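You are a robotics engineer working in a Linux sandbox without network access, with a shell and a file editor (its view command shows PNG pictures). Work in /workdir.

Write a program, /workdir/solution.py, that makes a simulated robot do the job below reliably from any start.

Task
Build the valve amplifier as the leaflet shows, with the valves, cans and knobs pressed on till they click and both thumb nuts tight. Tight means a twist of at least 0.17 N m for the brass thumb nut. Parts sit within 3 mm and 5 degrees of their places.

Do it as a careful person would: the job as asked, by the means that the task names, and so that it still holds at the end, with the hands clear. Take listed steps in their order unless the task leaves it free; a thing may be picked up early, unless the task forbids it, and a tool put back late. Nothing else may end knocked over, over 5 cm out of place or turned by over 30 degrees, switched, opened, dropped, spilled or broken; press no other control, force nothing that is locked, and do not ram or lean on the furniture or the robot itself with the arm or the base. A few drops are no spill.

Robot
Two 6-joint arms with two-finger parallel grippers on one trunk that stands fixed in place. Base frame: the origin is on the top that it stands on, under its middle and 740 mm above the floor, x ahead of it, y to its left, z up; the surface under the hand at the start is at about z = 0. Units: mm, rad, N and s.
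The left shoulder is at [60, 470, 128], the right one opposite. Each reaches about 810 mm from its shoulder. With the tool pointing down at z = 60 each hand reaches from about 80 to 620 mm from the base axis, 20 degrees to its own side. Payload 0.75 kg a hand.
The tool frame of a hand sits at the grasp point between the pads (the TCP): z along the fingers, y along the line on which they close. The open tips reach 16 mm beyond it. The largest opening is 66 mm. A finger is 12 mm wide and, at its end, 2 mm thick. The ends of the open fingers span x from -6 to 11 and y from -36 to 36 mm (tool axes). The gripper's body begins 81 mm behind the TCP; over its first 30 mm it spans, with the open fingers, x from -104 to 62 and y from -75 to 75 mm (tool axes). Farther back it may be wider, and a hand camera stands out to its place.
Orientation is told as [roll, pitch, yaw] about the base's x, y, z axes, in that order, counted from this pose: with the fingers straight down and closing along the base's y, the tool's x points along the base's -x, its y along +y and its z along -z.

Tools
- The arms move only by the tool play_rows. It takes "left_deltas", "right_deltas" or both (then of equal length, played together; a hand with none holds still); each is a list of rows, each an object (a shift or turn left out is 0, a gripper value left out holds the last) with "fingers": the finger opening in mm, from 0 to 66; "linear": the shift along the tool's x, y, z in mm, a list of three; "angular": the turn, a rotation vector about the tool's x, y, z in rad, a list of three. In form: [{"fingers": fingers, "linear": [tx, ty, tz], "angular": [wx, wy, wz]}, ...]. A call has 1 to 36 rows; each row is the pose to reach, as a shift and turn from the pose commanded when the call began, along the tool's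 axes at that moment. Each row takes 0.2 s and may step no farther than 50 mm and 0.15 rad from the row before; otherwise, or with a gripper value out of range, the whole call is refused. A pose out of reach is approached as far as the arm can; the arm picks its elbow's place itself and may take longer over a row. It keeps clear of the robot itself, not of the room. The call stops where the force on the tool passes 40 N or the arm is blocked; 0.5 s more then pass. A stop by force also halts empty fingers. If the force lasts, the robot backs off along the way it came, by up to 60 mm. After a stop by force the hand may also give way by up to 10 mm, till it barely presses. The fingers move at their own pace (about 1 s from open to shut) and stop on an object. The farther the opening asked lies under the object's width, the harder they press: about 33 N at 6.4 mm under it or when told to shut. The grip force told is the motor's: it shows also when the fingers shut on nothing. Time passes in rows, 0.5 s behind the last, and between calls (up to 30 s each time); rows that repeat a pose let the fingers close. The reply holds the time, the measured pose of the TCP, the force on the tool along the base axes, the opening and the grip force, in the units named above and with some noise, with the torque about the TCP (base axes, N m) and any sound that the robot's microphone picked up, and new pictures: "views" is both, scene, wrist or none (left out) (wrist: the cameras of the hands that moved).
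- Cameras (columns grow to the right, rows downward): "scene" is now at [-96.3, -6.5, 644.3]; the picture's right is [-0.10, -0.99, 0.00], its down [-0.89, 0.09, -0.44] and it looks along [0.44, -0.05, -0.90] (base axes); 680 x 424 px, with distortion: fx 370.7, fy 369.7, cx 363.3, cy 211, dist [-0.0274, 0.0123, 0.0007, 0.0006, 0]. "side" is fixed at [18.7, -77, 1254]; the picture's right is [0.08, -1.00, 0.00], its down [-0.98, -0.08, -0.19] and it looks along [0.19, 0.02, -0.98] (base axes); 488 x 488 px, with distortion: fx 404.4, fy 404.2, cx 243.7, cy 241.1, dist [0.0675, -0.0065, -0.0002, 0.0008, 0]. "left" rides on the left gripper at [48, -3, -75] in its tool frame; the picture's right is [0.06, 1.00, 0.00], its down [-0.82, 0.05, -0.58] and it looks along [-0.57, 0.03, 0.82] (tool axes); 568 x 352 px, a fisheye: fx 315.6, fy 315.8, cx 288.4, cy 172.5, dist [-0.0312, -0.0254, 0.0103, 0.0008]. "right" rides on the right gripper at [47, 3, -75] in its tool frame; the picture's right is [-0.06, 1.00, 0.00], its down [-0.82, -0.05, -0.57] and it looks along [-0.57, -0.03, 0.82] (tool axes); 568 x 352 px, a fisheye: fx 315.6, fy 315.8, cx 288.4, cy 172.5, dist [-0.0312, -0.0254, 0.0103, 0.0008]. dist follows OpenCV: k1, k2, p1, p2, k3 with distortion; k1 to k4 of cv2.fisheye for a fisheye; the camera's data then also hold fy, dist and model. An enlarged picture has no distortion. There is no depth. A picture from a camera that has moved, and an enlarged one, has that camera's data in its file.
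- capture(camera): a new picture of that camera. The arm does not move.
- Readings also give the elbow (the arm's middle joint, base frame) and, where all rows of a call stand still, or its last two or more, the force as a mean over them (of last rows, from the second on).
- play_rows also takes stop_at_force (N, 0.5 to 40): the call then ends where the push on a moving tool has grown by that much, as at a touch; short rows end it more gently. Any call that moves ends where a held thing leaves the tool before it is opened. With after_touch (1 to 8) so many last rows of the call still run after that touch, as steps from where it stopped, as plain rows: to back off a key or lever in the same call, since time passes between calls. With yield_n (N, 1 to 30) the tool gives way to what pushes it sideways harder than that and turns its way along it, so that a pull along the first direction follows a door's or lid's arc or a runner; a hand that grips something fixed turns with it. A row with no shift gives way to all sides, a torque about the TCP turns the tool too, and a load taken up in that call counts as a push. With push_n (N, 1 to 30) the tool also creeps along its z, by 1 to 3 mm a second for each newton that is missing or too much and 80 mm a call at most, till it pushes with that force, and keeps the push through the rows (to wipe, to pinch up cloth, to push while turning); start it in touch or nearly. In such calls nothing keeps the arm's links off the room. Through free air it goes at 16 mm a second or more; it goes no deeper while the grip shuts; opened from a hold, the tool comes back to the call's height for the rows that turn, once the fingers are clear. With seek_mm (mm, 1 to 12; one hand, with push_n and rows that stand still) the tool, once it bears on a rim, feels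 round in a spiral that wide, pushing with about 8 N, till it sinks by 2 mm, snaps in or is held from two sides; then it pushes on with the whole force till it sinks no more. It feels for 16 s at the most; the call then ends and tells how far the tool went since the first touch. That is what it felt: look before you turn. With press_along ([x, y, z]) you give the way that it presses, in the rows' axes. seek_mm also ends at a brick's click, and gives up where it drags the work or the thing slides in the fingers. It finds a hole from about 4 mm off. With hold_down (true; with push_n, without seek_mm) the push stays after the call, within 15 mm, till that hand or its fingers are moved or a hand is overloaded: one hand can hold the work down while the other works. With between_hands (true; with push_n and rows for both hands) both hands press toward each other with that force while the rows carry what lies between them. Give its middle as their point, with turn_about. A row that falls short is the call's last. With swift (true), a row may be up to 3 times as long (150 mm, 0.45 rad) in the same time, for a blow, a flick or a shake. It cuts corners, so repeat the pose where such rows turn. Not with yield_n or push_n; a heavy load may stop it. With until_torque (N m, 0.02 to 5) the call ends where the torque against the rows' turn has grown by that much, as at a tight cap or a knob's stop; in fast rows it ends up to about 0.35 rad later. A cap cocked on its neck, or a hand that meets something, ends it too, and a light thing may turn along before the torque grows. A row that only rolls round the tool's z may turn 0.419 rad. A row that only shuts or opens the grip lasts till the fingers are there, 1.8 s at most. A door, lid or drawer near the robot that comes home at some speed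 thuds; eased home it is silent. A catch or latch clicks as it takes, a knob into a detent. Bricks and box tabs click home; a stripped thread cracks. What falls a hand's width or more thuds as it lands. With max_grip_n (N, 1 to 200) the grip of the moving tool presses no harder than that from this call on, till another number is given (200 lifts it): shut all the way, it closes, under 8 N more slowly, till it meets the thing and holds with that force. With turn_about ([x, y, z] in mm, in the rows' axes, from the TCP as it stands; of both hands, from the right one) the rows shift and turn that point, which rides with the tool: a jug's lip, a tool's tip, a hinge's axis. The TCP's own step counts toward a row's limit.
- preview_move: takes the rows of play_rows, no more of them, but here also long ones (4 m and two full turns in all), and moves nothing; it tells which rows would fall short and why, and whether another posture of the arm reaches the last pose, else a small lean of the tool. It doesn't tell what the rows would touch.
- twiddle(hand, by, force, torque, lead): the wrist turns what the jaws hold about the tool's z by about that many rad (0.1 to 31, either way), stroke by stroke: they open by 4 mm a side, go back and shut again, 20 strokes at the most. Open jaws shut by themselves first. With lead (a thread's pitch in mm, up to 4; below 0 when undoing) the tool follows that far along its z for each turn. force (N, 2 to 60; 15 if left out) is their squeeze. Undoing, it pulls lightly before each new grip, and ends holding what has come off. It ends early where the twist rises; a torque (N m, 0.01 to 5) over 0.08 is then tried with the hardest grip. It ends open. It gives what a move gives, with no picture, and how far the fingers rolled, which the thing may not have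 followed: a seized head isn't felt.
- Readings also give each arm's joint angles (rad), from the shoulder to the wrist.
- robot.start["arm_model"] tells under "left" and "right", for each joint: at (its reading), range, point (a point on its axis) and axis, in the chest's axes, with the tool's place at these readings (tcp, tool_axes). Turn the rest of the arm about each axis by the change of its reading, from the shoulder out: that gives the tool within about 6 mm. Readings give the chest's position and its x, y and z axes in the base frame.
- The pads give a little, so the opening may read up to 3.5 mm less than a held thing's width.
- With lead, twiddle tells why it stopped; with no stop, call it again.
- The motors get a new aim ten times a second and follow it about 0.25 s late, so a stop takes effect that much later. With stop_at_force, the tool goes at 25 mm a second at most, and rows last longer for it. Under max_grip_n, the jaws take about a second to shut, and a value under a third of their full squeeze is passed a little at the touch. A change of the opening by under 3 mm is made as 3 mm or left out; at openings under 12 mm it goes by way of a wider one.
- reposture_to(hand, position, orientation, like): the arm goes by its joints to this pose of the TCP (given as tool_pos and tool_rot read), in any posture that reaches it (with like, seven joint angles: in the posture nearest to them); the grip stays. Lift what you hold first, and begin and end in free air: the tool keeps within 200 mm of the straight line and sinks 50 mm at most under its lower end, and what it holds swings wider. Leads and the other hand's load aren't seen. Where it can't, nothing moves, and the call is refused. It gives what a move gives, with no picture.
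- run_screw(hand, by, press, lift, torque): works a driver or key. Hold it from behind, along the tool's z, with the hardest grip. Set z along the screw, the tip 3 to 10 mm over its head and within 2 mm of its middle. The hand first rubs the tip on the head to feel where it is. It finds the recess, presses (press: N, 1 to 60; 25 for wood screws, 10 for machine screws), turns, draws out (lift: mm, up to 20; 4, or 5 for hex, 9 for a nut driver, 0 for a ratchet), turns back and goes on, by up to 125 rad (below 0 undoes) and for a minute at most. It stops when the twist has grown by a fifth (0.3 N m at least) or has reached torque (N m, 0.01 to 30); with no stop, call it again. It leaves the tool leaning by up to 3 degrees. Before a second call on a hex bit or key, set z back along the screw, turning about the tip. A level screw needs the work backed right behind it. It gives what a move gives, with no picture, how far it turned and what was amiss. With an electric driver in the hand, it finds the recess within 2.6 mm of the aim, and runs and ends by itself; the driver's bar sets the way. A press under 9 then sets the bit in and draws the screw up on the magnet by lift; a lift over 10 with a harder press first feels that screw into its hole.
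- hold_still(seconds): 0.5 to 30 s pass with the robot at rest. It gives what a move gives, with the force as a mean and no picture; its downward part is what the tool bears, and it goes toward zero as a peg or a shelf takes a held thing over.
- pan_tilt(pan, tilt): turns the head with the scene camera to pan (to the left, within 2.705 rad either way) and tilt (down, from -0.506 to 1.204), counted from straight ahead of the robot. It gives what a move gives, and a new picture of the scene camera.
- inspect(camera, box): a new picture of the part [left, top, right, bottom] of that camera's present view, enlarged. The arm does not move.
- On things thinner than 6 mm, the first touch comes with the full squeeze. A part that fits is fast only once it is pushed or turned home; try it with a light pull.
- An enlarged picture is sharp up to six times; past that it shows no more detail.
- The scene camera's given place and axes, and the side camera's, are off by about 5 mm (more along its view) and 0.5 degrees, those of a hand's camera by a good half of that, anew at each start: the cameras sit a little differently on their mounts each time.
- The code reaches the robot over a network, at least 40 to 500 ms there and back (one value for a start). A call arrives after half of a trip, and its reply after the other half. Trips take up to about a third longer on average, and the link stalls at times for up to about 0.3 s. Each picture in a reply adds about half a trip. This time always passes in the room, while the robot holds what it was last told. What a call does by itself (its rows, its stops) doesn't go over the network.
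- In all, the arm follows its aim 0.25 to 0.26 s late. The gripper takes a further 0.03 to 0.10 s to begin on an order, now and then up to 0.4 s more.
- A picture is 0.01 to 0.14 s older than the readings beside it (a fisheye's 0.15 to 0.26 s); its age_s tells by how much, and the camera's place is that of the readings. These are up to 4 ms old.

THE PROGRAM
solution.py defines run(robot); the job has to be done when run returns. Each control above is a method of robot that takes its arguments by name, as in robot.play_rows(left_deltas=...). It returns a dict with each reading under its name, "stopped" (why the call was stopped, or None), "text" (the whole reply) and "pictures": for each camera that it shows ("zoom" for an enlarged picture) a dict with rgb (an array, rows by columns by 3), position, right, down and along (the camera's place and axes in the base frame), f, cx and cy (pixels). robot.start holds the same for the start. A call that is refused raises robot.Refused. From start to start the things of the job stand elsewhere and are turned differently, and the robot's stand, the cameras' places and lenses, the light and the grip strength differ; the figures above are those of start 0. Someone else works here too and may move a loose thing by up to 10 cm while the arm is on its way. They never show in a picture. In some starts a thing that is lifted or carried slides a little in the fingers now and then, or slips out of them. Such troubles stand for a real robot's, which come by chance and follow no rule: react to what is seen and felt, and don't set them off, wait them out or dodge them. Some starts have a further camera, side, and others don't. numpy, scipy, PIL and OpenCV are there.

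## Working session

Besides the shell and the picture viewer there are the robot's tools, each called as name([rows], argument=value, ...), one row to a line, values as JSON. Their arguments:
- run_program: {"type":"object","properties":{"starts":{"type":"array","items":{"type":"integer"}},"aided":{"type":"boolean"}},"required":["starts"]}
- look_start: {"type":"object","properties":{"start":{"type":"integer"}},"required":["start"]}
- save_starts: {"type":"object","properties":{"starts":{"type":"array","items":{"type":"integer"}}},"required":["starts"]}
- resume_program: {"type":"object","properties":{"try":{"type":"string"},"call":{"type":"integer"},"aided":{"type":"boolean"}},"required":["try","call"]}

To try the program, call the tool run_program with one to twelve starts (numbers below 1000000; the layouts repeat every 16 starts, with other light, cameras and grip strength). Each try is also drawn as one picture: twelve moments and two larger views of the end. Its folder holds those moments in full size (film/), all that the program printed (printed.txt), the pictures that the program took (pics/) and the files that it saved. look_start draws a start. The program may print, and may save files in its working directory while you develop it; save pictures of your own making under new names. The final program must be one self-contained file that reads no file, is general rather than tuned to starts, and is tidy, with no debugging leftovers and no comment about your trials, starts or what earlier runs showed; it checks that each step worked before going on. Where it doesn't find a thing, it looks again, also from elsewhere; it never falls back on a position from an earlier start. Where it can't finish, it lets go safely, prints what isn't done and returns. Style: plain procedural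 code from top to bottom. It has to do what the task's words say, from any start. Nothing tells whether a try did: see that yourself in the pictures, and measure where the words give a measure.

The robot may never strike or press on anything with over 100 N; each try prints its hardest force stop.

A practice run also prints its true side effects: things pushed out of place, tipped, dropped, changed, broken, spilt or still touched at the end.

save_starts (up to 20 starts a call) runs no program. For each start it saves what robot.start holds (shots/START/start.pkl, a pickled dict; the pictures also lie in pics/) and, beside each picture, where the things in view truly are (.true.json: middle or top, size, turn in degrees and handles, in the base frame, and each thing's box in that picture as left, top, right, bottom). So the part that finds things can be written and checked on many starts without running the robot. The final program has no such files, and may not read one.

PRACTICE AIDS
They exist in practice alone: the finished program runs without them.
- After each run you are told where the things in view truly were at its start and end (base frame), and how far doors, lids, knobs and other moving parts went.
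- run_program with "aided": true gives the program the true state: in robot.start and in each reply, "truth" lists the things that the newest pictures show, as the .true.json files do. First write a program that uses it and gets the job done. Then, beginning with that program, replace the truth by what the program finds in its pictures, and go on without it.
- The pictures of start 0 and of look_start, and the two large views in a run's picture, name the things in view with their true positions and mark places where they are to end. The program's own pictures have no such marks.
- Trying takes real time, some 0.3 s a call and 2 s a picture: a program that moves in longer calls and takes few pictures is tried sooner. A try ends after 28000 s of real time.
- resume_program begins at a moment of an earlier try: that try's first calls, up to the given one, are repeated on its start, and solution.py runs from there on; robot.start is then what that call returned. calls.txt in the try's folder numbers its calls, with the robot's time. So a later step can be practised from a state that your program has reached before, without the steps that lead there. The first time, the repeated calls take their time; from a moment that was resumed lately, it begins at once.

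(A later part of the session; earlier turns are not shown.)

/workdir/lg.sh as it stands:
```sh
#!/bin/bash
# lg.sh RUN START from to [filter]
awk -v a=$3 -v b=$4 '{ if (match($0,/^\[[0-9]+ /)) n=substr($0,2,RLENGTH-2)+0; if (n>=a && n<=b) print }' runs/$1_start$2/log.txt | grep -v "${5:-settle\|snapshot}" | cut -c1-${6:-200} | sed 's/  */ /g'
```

```bash
cd /workdir && ./lg.sh 042 118 1066 1260 | cut -c1-220 | head -120
```

```text
[1069 2222s] last look 0.41 [-0.05 -0.07 0.03]
[1072 2228s] reached [ 0.99 -1.05 -2.75] True
[1073 2229s] reached [-0.46 0.46 2.51] True
[1074 2230s] closed right 23.50 [ 1.17 -0.22 16.18]
[1075 2232s] turn 0.12 2.23 0.67 [ 0.75 -0.03 1.98 0.02 1.17 -2.31]
[1075 2232s] travel right [ 303.13 -253.41 150.18] cost 13.43 touch 0 3 [-7.63 21.9 ]
[1078 2236s] held right [0.57 0.61] [-1.2 0.32 0.45 0. -0.01 0. ] [0.59, 0.59, 0.59, 0.59, 0.59]
[1080 2242s] PRINT Trouble: the hand met something on its way
[1080 2242s] TROUBLE the hand met something on its way 
[1080 2242s] turn 0.47 2.45 0.68 [ 0.76 -0.03 1.98 0.01 1.16 -2.3 ]
[1080 2242s] travel right [ 304.35 -253.2 150.64] cost 0.00 touch 0 3 [12.18 22.01]
[1083 2244s] held right [0.55 0.62] [ 0.42 -0.15 0.21 0. 0. 0. ] [0.59, 0.59, 0.59, 0.59, 0.59]
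[1085 2250s] PRINT Trouble: the hand met something on its way
[1085 2250s] TROUBLE the hand met something on its way 
[1089 2250s] set down right [ 140. -155. 7.] [0. 0. 1.] [-0. 0. 1.] 42.10 [-0.01 0.01 -1. ] 8
[1090 2253s] travel right [ 145.43 -152.59 73.61] cost 5.70 touch 0 3 [16.45 14.46]
[1097 2268s] held right [0.47 0.2 ] [1.05 0.58 0.26 0. 0.02 0. ] [0.34, 0.34, 0.33, 0.34, 0.25]
[1100 2276s] travel right [ 150.43 -157.87 116.55] cost 0.00 touch 0 3 [ 2.96 24.32]
[1103 2280s] travel right [ 76.37 -154.14 96.83] cost 0.00 touch 0 3 [24.32 30.4 ]
[1106 2285s] examined thumb nut 0.63 66.72 3 [ 138.25 -154. 6.45] [-1.75 1. -0.55] [0. 0. 1.]
[1108 2285s] grip right to fit it 19.00 lean 0.00 0.00 room 17.84 17.84 18.67 cost 0.00 reach 0.53 334.07
[1108 2285s] travel right [ 143.31 -151.38 73.95] cost 2.70 touch 0 3 [30.4 15.24]
[1114 2298s] last look 0.50 [ 0.02 0.03 -0.03]
[1117 2304s] reached [ 0.62 -0.52 -1.29] True
[1118 2306s] closed right 23.20 [-2.12 0.82 18.73]
[1119 2307s] turn 2.70 8.52 0.86 [ 0.75 -0.03 1.97 0.03 1.17 1.26]
[1119 2307s] travel right [ 302.21 -253.05 152.75] cost 5.70 touch 0 3 [ 2.59 22.01]
[1122 2311s] held right [0.34 0.56] [-1.21 -1.24 1.52 -0. -0.01 0. ] [0.45, 0.46, 0.46, 0.46, 0.46]
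[1125 2319s] PRINT Trouble: the hand met something on its way
[1125 2319s] TROUBLE the hand met something on its way 
[1125 2319s] turn 3.69 9.68 0.85 [ 0.75 -0.03 1.97 0.03 1.18 1.26]
[1126 2320s] travel right [ 301.8 -251.38 154.29] cost 0.00 touch 0 3 [14.37 21.94]
[1129 2322s] held right [0.38 0.59] [-0.09 0.36 0.31 -0. -0.01 0. ] [0.48, 0.48, 0.48, 0.48, 0.48]
[1132 2329s] PRINT Trouble: the hand met something on its way
[1132 2329s] TROUBLE the hand met something on its way 
[1136 2329s] set down right [ 355. -435. 7.] [0. 0. 1.] [ 0. -0. 1.] 61.52 [-0. 0.02 -1. ] 8
[1137 2333s] travel right [ 359.18 -435.22 75.2 ] cost 4.95 touch 0 3 [14.12 12.31]
[1138 2336s] PRINT Trouble: the hand was stopped on its way
[1138 2336s] TROUBLE the hand was stopped on its way 
[1142 2336s] set down right [ 475. -420. 7.] [0. 0. 1.] [0. 0. 1.] 61.72 [-0.02 -0. -1. ] 8
[1143 2340s] travel right [ 475.55 -424.58 78.02] cost 0.00 touch 0 3 [49.77 15.2 ]
[1145 2346s] PRINT Trouble: the hand met something on its way
[1145 2346s] TROUBLE the hand met something on its way 
[1149 2346s] set down right [ 335. -380. 7.] [0. 0. 1.] [0. 0. 1.] 61.57 [-0.02 -0. -1. ] 8
[1149 2346s] travel right [ 336.46 -382.47 75. ] cost 2.70 touch 0 3 [ 3. 12.18]
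[1155 2357s] held right [0.55 0.23] [ 0.04 0.41 -0.31 -0. 0.01 -0. ] [0.39, 0.38, 0.39, 0.38, 0.39]
[1159 2365s] travel right [ 346.45 -378.25 116.48] cost 0.00 touch 0 3 [51.32 54. ]
[1162 2368s] travel right [ 364.39 -440.09 94.44] cost 0.00 touch 0 3 [54. 16.87]
[1165 2373s] examined thumb nut 0.05 -11.84 3 [ 310.91 -378.41 49.05] [-24.09 1.59 42.05] [ 0.94 0.26 -0.2 ]
[1165 2373s] PRINT Trouble: the thumb nut is not where it was thought to be
[1165 2373s] TROUBLE the thumb nut is not where it was thought to be 
[1167 2381s] travel right [ 228.69 -481.42 304.47] cost 0.00 touch 0 3 [50.28 54. ]
[1169 2384s] chassis [-0.03 0.2 -0.11] 22 22
[1178 2384s] survey [('thumb nut', [287, -377, 7], 0.37), ('knob', [200, -391, 9], 0.65), ('knob', [213, -445, 9], 0.63)]
[1178 2384s] travel right [ 296.02 -369.35 116.46] cost 0.00 touch 0 3 [54. 54.]
[1181 2394s] travel right [ 309.51 -441.81 93.52] cost 0.00 touch 0 3 [54. 15.54]
[1184 2398s] examined thumb nut 0.47 50.91 3 [ 290.8 -380.21 6.91] [ 3.31 -2.81 -0.09] [ 0.01 -0.02 -1. ]
[1184 2398s] travel right [ 292.58 -368.78 116.39] cost 1.88 touch 0 3 [15.54 36.88]
[1187 2406s] travel right [ 312.82 -444.62 93.44] cost 2.12 touch 0 3 [36.88 15.45]
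[1190 2411s] examined thumb nut 0.47 49.99 3 [ 290.94 -380. 6.85] [ 0.14 0.21 -0.06] [ 0. -0.01 -1. ]
[1192 2411s] grip right to move it -4.83 lean 2.51 0.62 room 10.09 10.09 30.00 cost 61.81 reach 0.73 338.72
[1192 2411s] travel right [ 324.94 -400.94 63.38] cost 2.70 touch 0 3 [15.45 4.46]
[1198 2425s] last look 0.53 [ 0.05 -0.02 -0.01]
[1201 2431s] reached [ 0.58 1.99 -18.43] False
[1201 2431s] PRINT Trouble: the fingers met something before they were round the thumb nut
[1201 2431s] TROUBLE the fingers met something before they were round the thumb nut 
[1204 2435s] travel right [ 228.69 -481.42 304.47] cost 0.00 touch 0 3 [12.75 54. ]
[1206 2438s] chassis [-0.04 0.19 -0.12] 22 22
[1215 2438s] survey [('thumb nut', [288, -377, 7], 0.39), ('knob', [200, -391, 9], 0.65), ('knob', [213, -445, 9], 0.63)]
[1215 2438s] travel right [ 296.05 -369.68 116.48] cost 0.00 touch 0 3 [54. 54.]
[1218 2449s] travel right [ 308.34 -444.33 91.89] cost 0.00 touch 0 3 [54. 14.43]
[1221 2453s] examined thumb nut 0.51 57.16 3 [ 291.08 -380.25 7.49] [ 3.57 -2.84 0.49] [ 0. -0.01 -1. ]
[1221 2453s] travel right [ 299.63 -372.53 116.98] cost 0.00 touch 0 3 [14.43 54. ]
[1224 2461s] travel right [ 311.91 -447.17 92.39] cost 0.00 touch 0 3 [54. 14.92]
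[1227 2465s] examined thumb nut 0.53 61.27 3 [ 291.08 -380.17 7.35] [ 0. 0.08 -0.15] [ 0.01 -0.02 -1. ]
[1229 2465s] grip right to move it -4.83 lean 2.51 0.63 room 9.22 9.22 30.00 cost 61.96 reach 0.58 375.27
[1229 2465s] travel right [ 328.61 -370.16 64.6 ] cost 3.45 touch 0 3 [14.92 5.27]
[1233 2478s] PRINT Trouble: the hand met something on its way
[1233 2478s] TROUBLE the hand met something on its way 
[1236 2482s] travel right [ 228.69 -481.42 304.47] cost 0.00 touch 0 3 [24.22 54. ]
[1238 2485s] chassis [-0.04 0.19 -0.12] 22 22
[1247 2485s] survey [('thumb nut', [288, -377, 7], 0.42), ('knob', [200, -391, 9], 0.65), ('knob', [213, -445, 9], 0.63)]
[1247 2485s] travel right [ 297.79 -371.99 116.47] cost 0.00 touch 0 3 [54. 54.]
[1250 2495s] travel right [ 330.75 -427.64 94.92] cost 0.00 touch 0 3 [54. 17.43]
[1253 2499s] examined thumb nut 0.49 54.14 3 [ 291. -380.13 7.2 ] [ 3.47 -2.71 0.2 ] [ 0.02 -0.02 -1. ]
[1253 2499s] travel right [ 295.61 -369.52 116.68] cost 0.00 touch 0 3 [17.43 54. ]
[1256 2507s] travel right [ 334.22 -430.35 95.12] cost 0.00 touch 0 3 [54. 17.63]
[1259 2511s] examined thumb nut 0.49 54.10 3 [ 290.91 -380.19 7.43] [-0.09 -0.06 0.23] [ 0. -0.01 -1. ]
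```

```bash
cd /workdir && cat src/70_seat.py
```

```text
# ---------------------------------------------------------------- fitting the parts

TIGHT = 0.17
WRIST_FRICTION = 0.06  # its share of the twist that is read
STROKE_START, STROKE_END = -2.6, 1.6


def clicks_home(kind):
    return kind.plugs_in or kind is KNOB


def slack(kind):
    """How far above its seat a part may rest before it is made fast."""
    return 8 if kind is NUT else 5 if kind is KNOB else 4 if kind.plugs_in else 3


def entry_depth(kind, seat):
    """How far above its seat a part first meets what it slides into or over."""
    top = {TRANSFORMER.name: 55, SHIELD.name: 46.5 + INPUT_VALVE.height, SPACER.name: STUD_TOP, NUT.name: STUD_TOP,
           GUARD.name: 46.5 + POWER_VALVE.height, KNOB.name: SHAFT_TOP}
    return top.get(kind.name, SOCKET_Z) - seat[2, 3]


def best_turn(hand, seat):
    """The seat in the base frame, turned about its axis so that the hand has most room there."""
    held = S.arms[hand].held
    places = seat_turns(held.kind, seat)
    tools = places @ inverse(held.pose)
    motors, reach = motors_for(hand, tools), reach_at_seat(hand, tools, held.kind, seat)
    room = room_for_hand(tools, opening(hand) + 12, obstacles())
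    middle = middle_of(held.kind, places[0])
    sight = apply(inverse(tools), middle + np.arange(25, 220, 8.0)[:, None] * unit(S.scene_pose[:3, 3] - middle))
    in_view = distance(sight, hand_solids(np.eye(4), opening(hand)), 15.0).min(-1)
    worth = (np.minimum(room, 12) + 0.3 * in_view - 60 * np.maximum(0.4 - reach, 0)
             - np.nan_to_num(abs(motors[:, 5] - S.arms[hand].goal[5])))
    note("turn", room[worth.argmax()], in_view[worth.argmax()], reach[worth.argmax()], motors[worth.argmax()])  # dev
    if reach[worth.argmax()] < -0.1:
        raise Trouble(f"the {held.kind.name}'s seat is out of reach")
    return places[worth.argmax()]


def hover(hand, kind, seat):
    """Bring the held part just over its seat; gives the pose that it is to have there."""
    held, above = S.arms[hand].held, entry_depth(kind, seat) + 8
    for _ in range(4):
        place, before = best_turn(hand, seat), held.pose
        travel(hand, motors_for(hand, shift(z=above + 12) @ place @ inverse(held.pose)))
        measure_held(hand)
        if moved(kind, before, held.pose) < 4 + 0.02 * kind.half.max():
            settle(hand, shift(z=above) @ place @ inverse(held.pose))
            return place
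    raise Trouble(f"the {kind.name} keeps sliding in the fingers")


def push(hand, force, rolls=np.zeros(8), **options):
    """Bear down lightly, rolling the tool to and fro by these angles."""
    down = inverse(tool_now(hand))[:3, :3] @ UNDER
    rows = S.arms[hand].aim @ np.array([from_vector([0, 0, 0, *(angle * down)]) for angle in rolls])
    play(hand, rows, push_n=force, press_along=down.tolist(), **options)


def press_till_click(hand):
    """Press down, harder each time. Each joint's aim moves by its share of the load, so the tool does not stray."""
    levers = (links(hand, motors_now(hand) + 1e-4 * np.eye(6))[2][:, 2, 3] - read_pose(hand)[2, 3]) / 1e-4
    start, load = solve_joints(hand, S.arms[hand].aim), 0.0
    for force in (20, 26, 30, 34, 37):
        if not S.clicks:
            loads = load + np.array((0.4, 0.8, 1, 1, 1, 1)) * np.clip(force - S.now[hand + "_contact_force"][2], 0, 14)
            if not play(hand, links(hand, start - np.outer(loads, levers / STIFFNESS))[2]):
                return
            load = loads[-1]
            note("pressed", force, load, S.clicks, S.now[hand + "_contact_force"], tool_now(hand)[:3, 3])  # dev
    play(hand, links(hand, start - np.outer(load * np.array((0.7, 0.4, 0.1, 0)), levers / STIFFNESS))[2])


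def work_in(hand, kind, place, feel):
    """Lower the held part into its seat; with `feel`, feel for the way where it catches. Tells whether it went in."""
    held = S.arms[hand].held
    slide(hand, shift(z=slack(kind) - 6) @ place @ inverse(held.pose), stop_at_force=10)
    note("lowered", (inverse(place) @ tool_now(hand) @ held.pose)[:3, 3], str(S.now["stopped"])[:18], S.now[hand + "_contact_force"])  # dev
    wiggle = np.sin(around(12) * 2) * (0.08 if kind.is_round else 0.025)
    for way in ({}, {"seek_mm": 3}, {"rolls": np.tile(wiggle, 2)}, {"seek_mm": 5}) if feel else ({},):
        push(hand, 8, **way)
        check_grip(hand)
        off = (inverse(place) @ tool_now(hand) @ held.pose)[:3, 3]
        note("pushed", list(way), off, str(S.now["stopped"])[:18], S.now[hand + "_contact_force"], opening(hand), S.clicks)  # dev
        if S.clicks or off[2] < slack(kind) or length(off[:2]) > 7:
            break
    return S.clicks or (-9 < off[2] < slack(kind) and length(off[:2]) < 4.5)


def roll(hand, by, step, **options):
    """Turn the last joint alone."""
    arm = S.arms[hand]
    arm.goal = arm.goal + by * np.eye(6)[5]
    return play(hand, arm.aim @ turn(Z, np.linspace(0, by, int(abs(by) / step) + 2)[1:]), **options)


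def twist(hand):
    return -np.dot(S.now[hand + "_wrist_torque"], tool_now(hand)[:3, 2]) - WRIST_FRICTION


def tighten(hand):
    """Turn on in short steps while the nut resists and stays in the grip; gives the greatest steady twist."""
    twists, best, width = [], 0.0, opening(hand)
    while best < 1.5 * TIGHT and (len(twists) < 6 or len(twists) < 26 and np.mean(twists[-6:]) > 0.07):
        roll(hand, 0.05, 0.03)
        if opening(hand) < width - 1.2:
            break
        twists.append(twist(hand))
        best = np.convolve(twists, np.ones(3) / 3).max()
    note("tighten", best, np.array(twists), opening(hand))  # dev
    return best


def grip_nut(hand, tool):
    """Bring the open fingers, which are round the nut already, to this pose and shut them."""
    if off_by(hand, tool) > 2:
        settle(hand, tool, within=1.8, run_up=0.6 * RUN_UP)  # a longer one would lift the fingertips over the nut
    if off_by(hand, tool) > 3.5:
        raise Trouble("the hand does not come to rest round the thumb nut")
    set_fingers(hand, 0)
    if abs(opening(hand) - NUT.width) > 4:
        raise Trouble("the thumb nut is not on its stud")


def screw_down(hand, part, seat):
    """Run a nut that rests on its stud down the thread, stroke by stroke, till it is tight."""
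    tool = shift(*part.pose[:2, 3], seat[2, 3] + NUT.grip + 2) @ DOWN
    tool = tool @ turn(Z, STROKE_START - motors_for(hand, tool)[5])
    approach(hand, tool @ shift(z=-BACK_OFF), fingers=NUT.width + 12)
    if not reach_in(hand, tool):
        raise Trouble("the fingers met something before they were round the thumb nut")
    for _ in range(20):
        grip_nut(hand, tool)
        ran_free = roll(hand, STROKE_END - STROKE_START, 0.15, until_torque=0.17)
        note("stroke", ran_free, motors_now(hand)[5], twist(hand), tool_now(hand)[:3, 3] - tool[:3, 3], opening(hand))  # dev
        if not ran_free or twist(hand) > 0.12:
            # A twist counts only with the hand in its place: lower down, the fingertips rub on the guard.
            S.tight = tighten(hand) > TIGHT + 0.02 and off_by(hand, tool) < 3.5
        if S.tight:
            return
        set_fingers(hand, NUT.width + 12)
        reset_aim(hand)
        if off_by(hand, tool) > 3:
            settle(hand, tool @ turn(Z, S.arms[hand].goal[5] - STROKE_START), within=2.5, run_up=0.6 * RUN_UP)
        roll(hand, STROKE_START - S.arms[hand].goal[5], 0.4)
    raise Trouble("the thumb nut does not get tight")


def put_in(hand, kind, seat):
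    """Put the held part in its seat, press it home where it clicks, let go and look at it."""
    # A tall part swings in the fingers when it is dragged, so it is aimed anew before it is made to feel its way.
    for feel in (False, False, True) if kind.plugs_in else (True, True):
        place = hover(hand, kind, seat)
        S.clicks = 0
        if work_in(hand, kind, place, feel):
            break
        note("MISSED", kind.name)  # dev
        push(hand, 1.5)
        lift(hand, place[2, 3] + entry_depth(kind, seat) + 20 - (tool_now(hand) @ S.arms[hand].held.pose)[2, 3])
    else:
        raise Trouble(f"the {kind.name} does not go into its seat")
    if clicks_home(kind):
        press_till_click(hand)
    push(hand, 1.5)
    part = Record(kind=kind, pose=place, score=0.5)
    S.loose.append(part)
    let_go(hand)
    examine(hand, part)


def press_on_top(hand, part):
    """Press a part that stands loose in its seat home with the fingertips."""
    tools = shift(*part.pose[:3, 3]) @ grips([part.kind.height], around(24), (0, 0.13, 0.26, 0.39), (TIP,))
    worth = (np.minimum(room_for_hand(tools, 18, obstacles(part)), 15) + 60 * np.minimum(reach_for(hand, tools), 0.3)
             - 20 * lean_of(tools))
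    approach(hand, shift(z=20) @ tools[worth.argmax()], fingers=6)
    slide(hand, shift(z=-2) @ tools[worth.argmax()], stop_at_force=8)
    push(hand, 8)
    press_till_click(hand)
    push(hand, 1.5)


def make_fast(part, seat):
    """Screw down or press home a part that stands loose in its seat, and look at it."""
    hand = fitting_hand(part.kind, seat)
    park(other_than(hand))
    if part.kind is NUT:
        screw_down(hand, part, seat)
    else:
        press_on_top(hand, part)
    let_go(hand)
    examine(hand, part)


def in_seat(kind, seat, high):
    """The part that has been seen in this seat, at most so high; else None."""
    for part in known(kind):
        off = inverse(S.chassis @ seat) @ part.pose
        square = kind.is_round or abs(off[1, 0]) < 0.08
        note("seat", kind.name, off[:3, 3], off[:3, 2], off[1, 0]) if length(off[:3, 3]) < 30 else 0  # dev
        if length(off[:2, 3]) < 3 and -3 < off[2, 3] < high and off[2, 2] > np.cos(0.087) and square:
            return part
    return None
```

```bash
cd /workdir && cat src/30_arm.py
```

```text
# ---------------------------------------------------------------- the arms

LEFT, RIGHT = "left", "right"
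SHOULDER = {LEFT: (60, 470, 128), RIGHT: (60, -470, 128)}
UPPER_ARM, CRANK, FOREARM, WRIST_TO_TCP = 305.94, 0.1974, 300.0, 199.8
LOWEST = np.array([-2.6, -1.5, 0.42, -2.3, 0.3, -2.98])  # clear of the stops and of singular postures
HIGHEST = np.array([2.6, 1.17, 2.95, 2.3, 2.14, 2.98])
PARKED = np.array([0.0, -0.6, 1.85, 0.0, 1.85, 0.0])
DOWN = turn(Y, np.pi)
# Friction leaves each joint short of its aim. It lags by USUAL_LAG when it goes the way of the
# sign of DEAD_BAND, as it does on the way down, and by DEAD_BAND less when it goes the other way.
DEAD_BAND = np.array([0.007, 0.028, 0.013, 0.01, -0.01, 0.008])
USUAL_LAG = np.array([0.0035, -0.002, 0.001, 0.005, -0.005, 0.004])
RUN_UP = np.array([0.008, 0.022, 0.012, 0.01, -0.01, 0.008])
STIFFNESS = np.array([135, 280, 390, 65, 105, 5]) * 1000.0  # N mm for each rad of lag


def links(hand, q):
    """The frames of the elbow, the wrist and the tool for these joint angles."""
    elbow = shift(*SHOULDER[hand]) @ turn(Z, q[..., 0]) @ turn(Y, q[..., 1] + CRANK) @ shift(z=UPPER_ARM)
    wrist = elbow @ turn(Y, q[..., 2] - CRANK) @ shift(z=FOREARM)
    tool = wrist @ turn(Z, q[..., 3]) @ turn(Y, q[..., 4]) @ turn(Z, q[..., 5]) @ shift(z=WRIST_TO_TCP)
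    return elbow, wrist, tool


def solve_joints(hand, pose):
    """Joint angles for a tool pose, elbow up; NaN where it is too far."""
    centre = pose[..., :3, 3] - WRIST_TO_TCP * pose[..., :3, 2] - SHOULDER[hand]
    far = length(centre)
    with np.errstate(invalid="ignore"):
        bend = np.arccos((far ** 2 - UPPER_ARM ** 2 - FOREARM ** 2) / (2 * UPPER_ARM * FOREARM))
    lean = np.arccos(centre[..., 2] / far) - np.arctan2(FOREARM * np.sin(bend), UPPER_ARM + FOREARM * np.cos(bend))
    rest = turn(Y, -lean - bend) @ turn(Z, -heading(centre)) @ pose
    return np.stack([heading(centre), lean - CRANK, bend + CRANK, np.arctan2(rest[..., 1, 2], rest[..., 0, 2]),
                     np.arccos(np.clip(rest[..., 2, 2], -1, 1)), np.arctan2(rest[..., 2, 1], -rest[..., 2, 0])], -1)


def tool_pose(hand, motors):
    """Where the tool truly is at these motor readings."""
    arm = S.arms[hand]
    return arm.base @ links(hand, motors + arm.offsets)[2]


def motors_for(hand, pose):
    arm = S.arms[hand]
    return wrap(solve_joints(hand, inverse(arm.base) @ pose) - arm.offsets)


def joint_room(motors):
    """How far the nearest joint is from its limit; below zero where the pose is out of reach."""
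    return np.nan_to_num(np.minimum(motors - LOWEST, HIGHEST - motors).min(-1), nan=-1.0)


def stretch(hand, motors):
    """How far the wrist is from the shoulder's upright axis; close to it the arm's place is badly known."""
    return length(links(hand, motors)[1][..., :2, 3] - SHOULDER[hand][:2])


def other_than(hand):
    return RIGHT if hand == LEFT else LEFT


def read_pose(hand):
    axes = Rotation.from_euler("xyz", S.now[hand + "_tool_rot"]).as_matrix()
    return frame(axes @ DOWN[:3, :3], S.now[hand + "_tool_pos"])


def motors_now(hand):
    return solve_joints(hand, read_pose(hand))


def tool_now(hand):
    return tool_pose(hand, motors_now(hand))


def opening(hand):
    return S.now[hand + "_gripper_width"]


def act(name, **arguments):
    """One call to the robot; keeps its readings."""
    try:
        reply = getattr(S.robot, name)(**arguments)
    except S.robot.Refused as refusal:
        raise Trouble(f"the robot refused a call: {refusal}") from None
    if "left_tool_pos" in reply:
        S.now = reply
    heard = [line for line in reply["text"].splitlines() if line.startswith("heard")]
    S.clicks += any("snap" in line or "click" in line for line in heard)
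    return reply


def rows_to(hand, aims):
    return [{"linear": v[:3].tolist(), "angular": v[3:].tolist()} for v in to_vector(inverse(S.arms[hand].aim) @ aims)]


def play(hand, aims, fingers=None, **options):
    """One call of rows; aims are poses as the motors read them. Tells whether all were played."""
    arm, rows = S.arms[hand], rows_to(hand, aims)
    if fingers is not None:
        rows[0]["fingers"] = float(fingers)
    reply = act("play_rows", **{hand + "_deltas": rows}, **options)
    arm.aim = aims[-1]
    played = not reply["stopped"] and "out of reach" not in reply["text"]
    if not played or "push_n" in options:
        lose_aim(hand)
    if arm.held and "left the tool" in str(reply["stopped"]):
        lose_hold(hand)
    return played


def lose_hold(hand):
    held, S.arms[hand].held = S.arms[hand].held, None
    S.lost_at = (tool_now(hand) @ held.pose)[:3, 3]
    raise Trouble(f"the {held.kind.name} slipped out of the {hand} hand")


def lose_aim(hand):
    """After a stop or a push the commanded pose is only known to be near the measured one."""
    arm = S.arms[hand]
    arm.goal, arm.backwards, arm.aim_known = motors_now(hand), np.zeros(6), False
    arm.aim = links(hand, arm.goal + arm.lag)[2]


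def reset_aim(hand):
    """In free air, command a known pose again, one at which friction holds the arm where it is.

    Where the robot refuses, the estimate has to do for the next move."""
    arm = S.arms[hand]
    if not arm.aim_known:
        lose_aim(hand)
        aim = links(hand, arm.goal + arm.lag - DEAD_BAND / 2)[2]
        angles = Rotation.from_matrix((aim @ DOWN)[:3, :3]).as_euler("xyz")
        with contextlib.suppress(Trouble):
            act("reposture_to", hand=hand, position=aim[:3, 3].tolist(), orientation=angles.tolist(),
                like=list(S.now[hand + "_joint angles"]))
            arm.aim, arm.backwards, arm.aim_known = aim, np.full(6, 0.5), True


def follow(hand, waypoints, step=45.0, **options):
    """Go by the joints through these motor angles, about `step` mm a row, making up for friction."""
    arm = S.arms[hand]
    aims, last = [], solve_joints(hand, arm.aim)
    for goal in waypoints:
        arm.backwards = np.where(abs(goal - arm.goal) > 2e-4, (goal - arm.goal) * DEAD_BAND < 0, arm.backwards)
        ends = np.array([arm.goal, goal]) + arm.lag - DEAD_BAND * arm.backwards
        fine = links(hand, np.linspace(*ends, 13))[2]
        moves = to_vector(inverse(fine[:-1]) @ fine[1:])
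        pace = step
        if arm.held and arm.held.kind is TRANSFORMER:  # at full stretch the shoulder lifts this load only slowly
            pace = min(step, np.interp(stretch(hand, ends).max(), (490, 560), (30, 7)))
        count = int(12 * max(length(moves[:, :3]).max() / pace, length(moves[:, 3:]).max() / 0.135)) + 1
        rows = np.linspace(*ends, count + 1)[1:]
        jump = to_vector(inverse(links(hand, last)[2]) @ links(hand, rows[0])[2])
        if length(jump[:3]) > 49 or length(jump[3:]) > 0.145:
            aims.append((last + rows[0]) / 2)
        aims += list(rows)
        arm.goal, last = goal, rows[-1]
    poses = links(hand, np.array(aims))[2]
    return all(play(hand, poses[first:first + 36], **options) for first in range(0, len(poses), 36))


def set_fingers(hand, width, **options):
    return play(hand, S.arms[hand].aim[None], fingers=width, **options)


def tool_goal(hand):
    return tool_pose(hand, S.arms[hand].goal)


def slide(hand, end, step=12.0, **options):
    """Move the tool in a straight line to a pose."""
    way = to_vector(inverse(tool_goal(hand)) @ end)
    count = int(max(length(way[:3]) / step, length(way[3:]) / 0.1)) + 1
    motors = motors_for(hand, between(tool_goal(hand), end, np.linspace(0, 1, count + 1)[1:]))
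    if joint_room(motors).min() < -0.12:
        raise Trouble("a straight move is out of reach")
    return follow(hand, [*motors, motors[-1]], **options)


def off_by(hand, pose):
    return length(tool_now(hand)[:3, 3] - pose[:3, 3])


def learn_lag(hand):
    """Make up for most of a clear miss, and for less of a small one, which may be chance."""
    arm = S.arms[hand]
    share = np.interp(off_by(hand, tool_goal(hand)), (1, 3), (0.45, 0.85))
    arm.lag = np.clip(arm.lag + share * (arm.goal - motors_now(hand)), USUAL_LAG - 0.05, USUAL_LAG + 0.05)


def settle(hand, pose, within=0.8, run_up=RUN_UP):
    """Bring the tool exactly to a pose in free air, learning how far each joint lags."""
    goal = motors_for(hand, pose)
    if joint_room(goal) < -0.1:
        raise Trouble("the place is out of reach")
    reset_aim(hand)
    for _ in range(4):
        arrived = follow(hand, goal - np.outer((1, 1, 0.5, 0.15, 0, 0), run_up))
        if not arrived or length(S.now[hand + "_contact_force"]) > 22:
            raise Trouble("the hand met something on its way")
        note("   settle", hand, tool_now(hand)[:3, 3] - pose[:3, 3], 1000 * (goal - motors_now(hand)))  # dev
        learn_lag(hand)
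        if off_by(hand, pose) < within:
            break


def reach_in(hand, pose):
    """Slide the open fingers on to a pose, stopping at a touch. Tells whether they got there."""
    for _ in range(3):
        free = slide(hand, pose, stop_at_force=12)
        miss = to_vector(inverse(pose) @ tool_now(hand))[:3]
        note("reached", miss, free)  # dev
        if not free or length(miss) < 3:
            break
        learn_lag(hand)
    return miss[2] > -4.5
```

```bash
cd /workdir && cat src/48_world.py; cat wide.py; cat lc.sh
```

```text
# ---------------------------------------------------------------- what is in the way

def solid(pose, half, low, high, rounding=0.0):
    """An upright box in a frame, its corners rounded; fully rounded it is a cylinder."""
    return Record(inverse=inverse(pose @ shift(z=(low + high) / 2)), rounding=rounding,
                  half=np.append(np.broadcast_to(half, 2), (high - low) / 2))


def from_corner(a, b):
    """The distance from a corner for these gaps to its two sides; below zero inside it."""
    return np.hypot(np.maximum(a, 0), np.maximum(b, 0)) + np.minimum(np.maximum(a, b), 0)


def distance(points, solids, beyond=60.0):
    """From each point to the nearest solid, below zero inside it, and `beyond` at the most."""
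    nearest = np.full(points.size // 3, beyond, np.float32)
    columns = np.array([*points.reshape(-1, 3).T, np.ones_like(nearest)], np.float32)
    for thing in solids:
        gaps = abs(np.float32(thing.inverse[:3]) @ columns) - np.float32(thing.half[:, None])
        near = np.flatnonzero(gaps.max(0) < nearest)
        x, y, z = gaps[:, near]
        sideways = from_corner(x + thing.rounding, y + thing.rounding) - thing.rounding
        nearest[near] = np.minimum(nearest[near], from_corner(sideways, z))
    return nearest.reshape(points.shape[:-1])


def part_solid(kind, pose):
    return solid(pose, kind.half, 0, kind.height, kind.half[0] if kind.is_round else 0)


def post_solids():
    return [solid(np.eye(4), 58, 0, 50, 58), solid(shift(-10), 42, 0, 700, 42)]


def fixed_solids():
    """The chassis, the robot's post and the feet of its arms."""
    solids = [solid(S.chassis, CHASSIS_HALF, 0, PLATE_Z + 2), *post_solids()]
    for hand in (LEFT, RIGHT):
        foot = shift(*SHOULDER[hand][:2])
        solids += [solid(foot, 110, 0, 72, 110), solid(foot, 65, 0, 170, 65)]
    return solids


def room_solids():
    """The wall behind the table, the neighbours' work on both sides, and the leaflet."""
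    solids = [solid(shift(835), (100, 2000), 0, 2000), solid(shift(700, 640), (180, 200), 0, 250),
              solid(shift(700, -880), (180, 200), 0, 250)]
    if S.leaflet is not None:
        solids.append(solid(S.leaflet @ shift(5), (5, LEAFLET_HALF), 0, LEAFLET_SLANT))
    return solids


def chassis_solids():
    """What stands on the chassis."""
    solids = [solid(S.chassis @ shift(x, y), 17, 0, SOCKET_Z, 17) for x, y, _ in SOCKETS]
    solids += [solid(S.chassis @ shift(x, FRONT_ROW), 3, 0, STUD_TOP, 3) for x in (-143, 143)]
    solids += [solid(S.chassis @ shift(x, -72), 4, 0, SHAFT_TOP, 4) for x in (-50, 50)]
    return solids + [part_solid(kind, S.chassis @ seat) for kind, seat in S.fitted]


def obstacles(leave_out=None):
    """All that is known to be in the way; before the survey, anything may stand anywhere on the table."""
    if not S.loose and not S.fitted:
        return [*post_solids(), solid(shift(400), (400, 900), 0, 120), solid(shift(700), (110, 900), 0, 250)]
    loose = [part_solid(part.kind, part.pose) for part in S.loose if part is not leave_out]
    return fixed_solids() + room_solids() + chassis_solids() + loose


# The gripper's rail, its camera and the bracket behind, as middles and half sizes in the tool frame.
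HAND_BOXES = (((1, 0, -89), (22, 75, 12)), ((49, 0, -87), (13, 22, 13)), ((-79, 0, -118), (25, 25, 22)),
              ((-20, 0, -120), (60, 30, 22)))
BODY = np.concatenate([middle + half * (2 * np.array(list(np.ndindex(3, 1 + steps, 2))) / (2, steps, 1) - 1)
                       for middle, half in HAND_BOXES for steps in [half[1] // 11]])
WRIST, WRIST_RADIUS = np.array([(0, 0, -150), (0, 0, -200)]), 48
TIP = 16.0


def finger_points(width, rises=(0, 4, 9, 15, 22, 30, 40, 52, 65, 78, 92)):
    """Points on each of the two fingers, at these distances from their tips."""
    sections = [(min(6 + 0.3 * rise, 27), min(2 + 0.37 * rise, 26), TIP - rise) for rise in rises]
    return np.array([[(across * half, side * (width / 2 + out * thick), z)
                      for half, thick, z in sections for across in (-1, 0, 1) for out in (0, 1)] for side in (-1, 1)])


def part_points(kind):
    if kind.is_round:
        rim = disc(kind.half[0], 0)[::4]
    else:
        rim = grid(-kind.half, kind.half, kind.half / (kind.half // 20 + 1)).reshape(-1, 3)
    return np.concatenate([rim + (0, 0, z) for z in np.linspace(0, kind.height, kind.height // 20 + 2)])


def hand_hulls(camera):
    """The convex pieces of the hands that may hide things from a camera."""
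    hulls = []
    for hand in (LEFT, RIGHT) if camera == SCENE else (camera,):
        boxes = [cube(middle, half) for middle, half in HAND_BOXES if camera == SCENE]
        hulls += [apply(tool_now(hand), points) for points in (*finger_points(opening(hand), (0, 60)), *boxes)]
    return hulls


def hand_solids(tool, width):
    sections = [(6 + 0.3 * rise, 2 + 0.37 * rise, TIP - rise) for rise in (16, 32, 48, 64, 80)]
    fingers = [solid(tool @ shift(y=side * (width / 2 + thick / 2)), (half, thick / 2), z, z + 16)
               for side in (-1, 1) for half, thick, z in sections]
    boxes = [solid(tool @ shift(*middle), half[:2], -half[2], half[2]) for middle, half in HAND_BOXES]
    return fingers + boxes + [solid(tool, WRIST_RADIUS, -250, -110, WRIST_RADIUS)]


def other_hand(hand):
    other = other_than(hand)
    held, tool = S.arms[other].held, tool_now(other)
    return hand_solids(tool, opening(other)) + ([part_solid(held.kind, tool @ held.pose)] if held else [])


def room_for_hand(tools, width, solids):
    """How near the hand comes to these solids at each tool pose; its body has to keep farther off."""
    body, wrist = apply(tools, BODY), apply(tools, WRIST)
    return np.minimum.reduce([distance(apply(tools, finger_points(width).reshape(-1, 3)), solids).min(-1),
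                              np.minimum(distance(body, solids), body[..., 2] - 20).min(-1) - 6,
                              np.minimum(distance(wrist, solids, 120.0), wrist[..., 2] - 20).min(-1) - WRIST_RADIUS])


def room_on_the_way(hand, tools, solids):
    """Like room_for_hand, with what the hand carries, and keeping above things that may have been moved."""
    held = S.arms[hand].held
    points = finger_points(opening(hand), (0,)).reshape(-1, 3)
    if held:
        points = np.concatenate([points, apply(held.pose, part_points(held.kind))])
    points = apply(tools, points)
    room_below = np.minimum(distance(points, solids), points[..., 2] - 42).min(-1)
    return np.minimum(room_for_hand(tools, opening(hand), solids), room_below)


def raised(hand, motors, level, swing):
    """These motor angles with the tool brought up to a level: straight up, or by swinging the shoulder."""
    tool = tool_pose(hand, motors)
    rise = max(level - tool[2, 3], 0)
    straight = motors_for(hand, shift(z=rise) @ tool)
    if not swing and joint_room(straight) > 0:
        return straight
    wrist = links(hand, motors)[1][:3, 3] - SHOULDER[hand]
    return motors - min(rise / length(wrist), max(np.arctan2(length(wrist[:2]), wrist[2]) - 0.4, 0)) * np.eye(6)[1]


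def ways_between(hand, here, goal):
    """Lists of postures from one to another, the plainest first, each with what it costs in mm of room."""
    yield [here, here, goal, goal], 0.0
    for level, swing in itertools.product(range(90, 370, 25), (False, True)):
        yield [here, raised(hand, here, level, swing), raised(hand, goal, level, swing), goal], 0.03 * level
    random = np.random.default_rng(S.attempts)
    for level in random.uniform(90, 300, 120):
        up, down = raised(hand, here, level, False), raised(hand, goal, level, False)
        aside = np.clip(up + random.uniform(0, 1, 6) * (down - up) + random.normal(0, 0.25, 6), LOWEST, HIGHEST)
        yield [here, up, aside, down, goal], 14.0


def travel(hand, goal, **options):
    """Go to these motor angles on the plainest way that keeps clear of everything known."""
    if joint_room(goal) < -0.15:
        raise Trouble("the place is out of reach")
    if abs(S.arms[hand].lag - USUAL_LAG).max() > 0.02:  # too much for friction: the robot may have changed a command
        S.arms[hand].lag, S.arms[hand].aim_known = USUAL_LAG, False
    reset_aim(hand)
    here, solids = S.arms[hand].goal, obstacles() + other_hand(hand)
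    ends = room_on_the_way(hand, tool_pose(hand, np.array([here, goal])), solids)
    best = Record(cost=np.inf)
    for way, cost in ways_between(hand, here, goal):
        if best.cost <= cost:
            break
        tools = tool_pose(hand, np.concatenate([np.linspace(a, b, 14) for a, b in zip(way, way[1:])]))
        room = room_on_the_way(hand, tools, solids)
        from_ends = length(tools[:, :3, 3] - tools[[0, -1], None, :3, 3])
        wanted = np.minimum((ends[:, None] + 0.3 * from_ends).min(0), 30) - 2
        touch = max((np.minimum(wanted - 20, 0) - room).max(), 0)
        cost += max((wanted - room).max(), 0) + 5 * touch
        if cost < best.cost:
            best = Record(cost=cost, touch=touch, waypoints=way[1:])
    note("  travel", hand, tool_pose(hand, goal)[:3, 3], "cost", best.cost, "touch", best.touch, len(best.waypoints), ends)  # dev
    if best.touch > 0 or ends[1] < -8:
        raise Trouble("there is no clear way for the hand")
    if not follow(hand, [*best.waypoints, goal], 30.0 if S.arms[hand].held else 45.0, **options):
        raise Trouble("the hand was stopped on its way")


def park(hand):
    if abs(S.arms[hand].goal - PARKED).max() > 0.01:
        travel(hand, PARKED)


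def approach(hand, pose, **options):
    """Travel to a pose in free air and settle there."""
    travel(hand, motors_for(hand, pose) - RUN_UP, **options)
    settle(hand, pose)


"""wide.py cols size files.pkl... : whole saved views"""
import sys,glob,builtins
from dev import *
import amp
cols,size=int(sys.argv[1]),int(sys.argv[2]); ims=[]
for a in sys.argv[3:]:
    run,st,n=a.split(':')[:3]; f=sorted(glob.glob(f'runs/{run}_start{st}/seen/{int(n):04d}_*.pkl'))[0]
    views,kind,pose=unseen(f)
    for i,v in enumerate(views):
        if a.count(':')==3 and i!=int(a[-1]): continue
        ims.append(draw(v,kind,pose,size,60,a))
while len(ims)%cols: ims.append(ims[0]*0)
cv2.imwrite('v/a.png',np.vstack([np.hstack(ims[i:i+cols]) for i in range(0,len(ims),cols)])[...,::-1])
#!/bin/bash
# compact log: lc.sh RUN START from to
./lg.sh $1 $2 $3 $4 "travel\|snap\|PRINT\|survey\|reached\|last look\|turn ${5:+\|$5}" ${6:-150} | sed 's/^\[\([0-9]*\) [0-9]*s\]/\1/' | awk '{ if ($2=="settle") {n++; s=$1" "$2" "$4" "$5" "$6" "$7} else { if (n) print s, "x" n; n=0; if ($0!=p) print; p=$0 } }'
```

```bash
cd /workdir && ./lc.sh 042 118 1070 1150 | cut -c1-260
```

```text
1074 closed right 23.50 [ 1.17 -0.22 16.18]
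1078 held right [0.57 0.61] [-1.2 0.32 0.45 0. -0.01 0. ] [0.59, 0.59, 0.59, 0.59, 0.59]
1079 settle [ 3.96 -2.37 7.55] x1
1080 TROUBLE the hand met something on its way 
1083 held right [0.55 0.62] [ 0.42 -0.15 0.21 0. 0. 0. ] [0.59, 0.59, 0.59, 0.59, 0.59]
1084 settle [ 2.23 -1.37 7.72] x1
1085 TROUBLE the hand met something on its way 
1089 set down right [ 140. -155. 7.] [0. 0. 1.] [-0. 0. 1.] 42.10 [-0.01 0.01 -1. ] 8
1095 settle [-0.71 -1.6 -1.82] [ x4
1097 held right [0.47 0.2 ] [1.05 0.58 0.26 0. 0.02 0. ] [0.34, 0.34, 0.33, 0.34, 0.25]
1106 examined thumb nut 0.63 66.72 3 [ 138.25 -154. 6.45] [-1.75 1. -0.55] [0. 0. 1.]
1108 grip right to fit it 19.00 lean 0.00 0.00 room 17.84 17.84 18.67 cost 0.00 reach 0.53 334.07
1113 settle [-0.32 0.85 0.84] [-2.92 x4
1118 closed right 23.20 [-2.12 0.82 18.73]
1122 held right [0.34 0.56] [-1.21 -1.24 1.52 -0. -0.01 0. ] [0.45, 0.46, 0.46, 0.46, 0.46]
1124 settle [ 1.97 -2.27 4.59] x2
1125 TROUBLE the hand met something on its way 
1129 held right [0.38 0.59] [-0.09 0.36 0.31 -0. -0.01 0. ] [0.48, 0.48, 0.48, 0.48, 0.48]
1131 settle [ 1.53 -1.1 4.43] x2
1132 TROUBLE the hand met something on its way 
1136 set down right [ 355. -435. 7.] [0. 0. 1.] [ 0. -0. 1.] 61.52 [-0. 0.02 -1. ] 8
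1138 TROUBLE the hand was stopped on its way 
1142 set down right [ 475. -420. 7.] [0. 0. 1.] [0. 0. 1.] 61.72 [-0.02 -0. -1. ] 8
1145 TROUBLE the hand met something on its way 
1149 set down right [ 335. -380. 7.] [0. 0. 1.] [0. 0. 1.] 61.57 [-0.02 -0. -1. ] 8
```

```bash
cd /workdir && ls runs/042_start118/ runs/042_start118/film; ls runs/042_start118/seen | tail -50 | head -40; sed -n '1076,1082p;1136,1146p' runs/042_start118/acts.txt | cut -c1-420; python3 wide.py 3 500 042:118:1078 042:118:1122 042:118:1129
```

```text
runs/042_start118/:
acts.txt
calls.txt
film
film.png
log.txt
pics
printed.txt
prof
s0.pkl
s1.pkl
s10.pkl
s11.pkl
s12.pkl
s13.pkl
s14.pkl
s15.pkl
s16.pkl
s17.pkl
s2.pkl
s3.pkl
s4.pkl
s5.pkl
s6.pkl
s7.pkl
s8.pkl
s9.pkl
seen
solution.py
t0.pkl
t1.pkl
t10.pkl
t2.pkl
t3.pkl
t4.pkl
t5.pkl
t6.pkl
t7.pkl
t8.pkl
t9.pkl

runs/042_start118/film:
00_0s.png
01_58s.png
02_142s.png
03_285s.png
04_463s.png
05_715s.png
06_1041s.png
07_1285s.png
08_1591s.png
09_2069s.png
10_2551s.png
11_3023s.png
1259_examine1.jpg
1267_last.pkl
1267_last0.jpg
1283_held.pkl
1283_held0.jpg
1283_held1.jpg
1293_examine.pkl
1293_examine0.jpg
1293_examine1.jpg
1301_last.pkl
1301_last0.jpg
1317_held.pkl
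1317_held0.jpg
1317_held1.jpg
1327_examine.pkl
1327_examine0.jpg
1327_examine1.jpg
1332_last.pkl
1332_last0.jpg
1340_held.pkl
1340_held0.jpg
1340_held1.jpg
1354_examine.pkl
1354_examine0.jpg
1354_examine1.jpg
1436_examine.pkl
1436_examine0.jpg
1436_examine1.jpg
1442_examine.pkl
1442_examine0.jpg
1442_examine1.jpg
1450_last.pkl
1450_last0.jpg
1460_held.pkl
1460_held0.jpg
1460_held1.jpg
1478_examine.pkl
1478_examine0.jpg
1478_examine1.jpg
1484_examine.pkl
1076 play_rows {'right_deltas': 18} t=2236.5 p=[304.4, -238.6, 151.9] F=[4.2, 2.3, 2.0] w=23.2 g=28.8 stop=None 
1077 inspect {'camera': 'right', 'box': [187, 30, 403, 229]}
1078 inspect {'camera': 'scene', 'box': [431, 148, 468, 178]}
1079 play_rows {'right_deltas': 6} t=2240.1 p=[308.5, -240.7, 146.5] F=[0.9, -5.0, 13.0] w=23.2 g=29.4 stop=None 
1080 play_rows {'right_deltas': 6} t=2242.1 p=[306.9, -239.7, 146.3] F=[0.9, -8.0, 24.1] w=23.2 g=28.9 stop=None 
1081 play_rows {'right_deltas': 4} t=2243.8 p=[302.6, -238.4, 152.3] F=[-2.2, -1.7, -1.9] w=23.5 g=29.3 stop=None 
1082 inspect {'camera': 'right', 'box': [189, 35, 404, 231]}
1136 inspect {'camera': 'scene', 'box': [355, 241, 603, 424]}
1137 reposture_to {'hand': 'right'} t=2332.8 p=[303.3, -237.9, 147.6] F=[1.1, 1.8, 5.4] w=23.2 g=28.9 stop=None 
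1138 play_rows {'right_deltas': 14} t=2336.4 p=[377.6, -425.0, 113.6] F=[0.3, 1.0, 3.6] w=23.2 g=28.7 stop=stopped in row 14 (right hand): the force on the tool passed its limit at 5 stops so far: 1, the hardest at 58 N
1139 inspect {'camera': 'scene', 'box': [112, 63, 360, 246]}
1140 inspect {'camera': 'scene', 'box': [112, 241, 360, 424]}
1141 inspect {'camera': 'scene', 'box': [355, 63, 603, 246]}
1142 inspect {'camera': 'scene', 'box': [355, 241, 603, 424]}
1143 reposture_to {'hand': 'right'} t=2340.1 p=[377.7, -424.2, 114.3] F=[1.3, 1.5, 1.9] w=23.2 g=29.2 stop=None stops so far: 1, the hardest at 58 N
1144 play_rows {'right_deltas': 15} t=2343.9 p=[485.0, -414.3, 102.9] F=[-12.4, -3.0, 23.5] w=23.2 g=28.9 stop=None stops so far: 1, the hardest at 58 N
1145 play_rows {'right_deltas': 6} t=2345.9 p=[485.6, -413.3, 96.9] F=[-6.9, -5.6, 36.7] w=23.2 g=28.7 stop=None stops so far: 1, the hardest at 58 N
1146 inspect {'camera': 'scene', 'box': [112, 63, 360, 246]}
```

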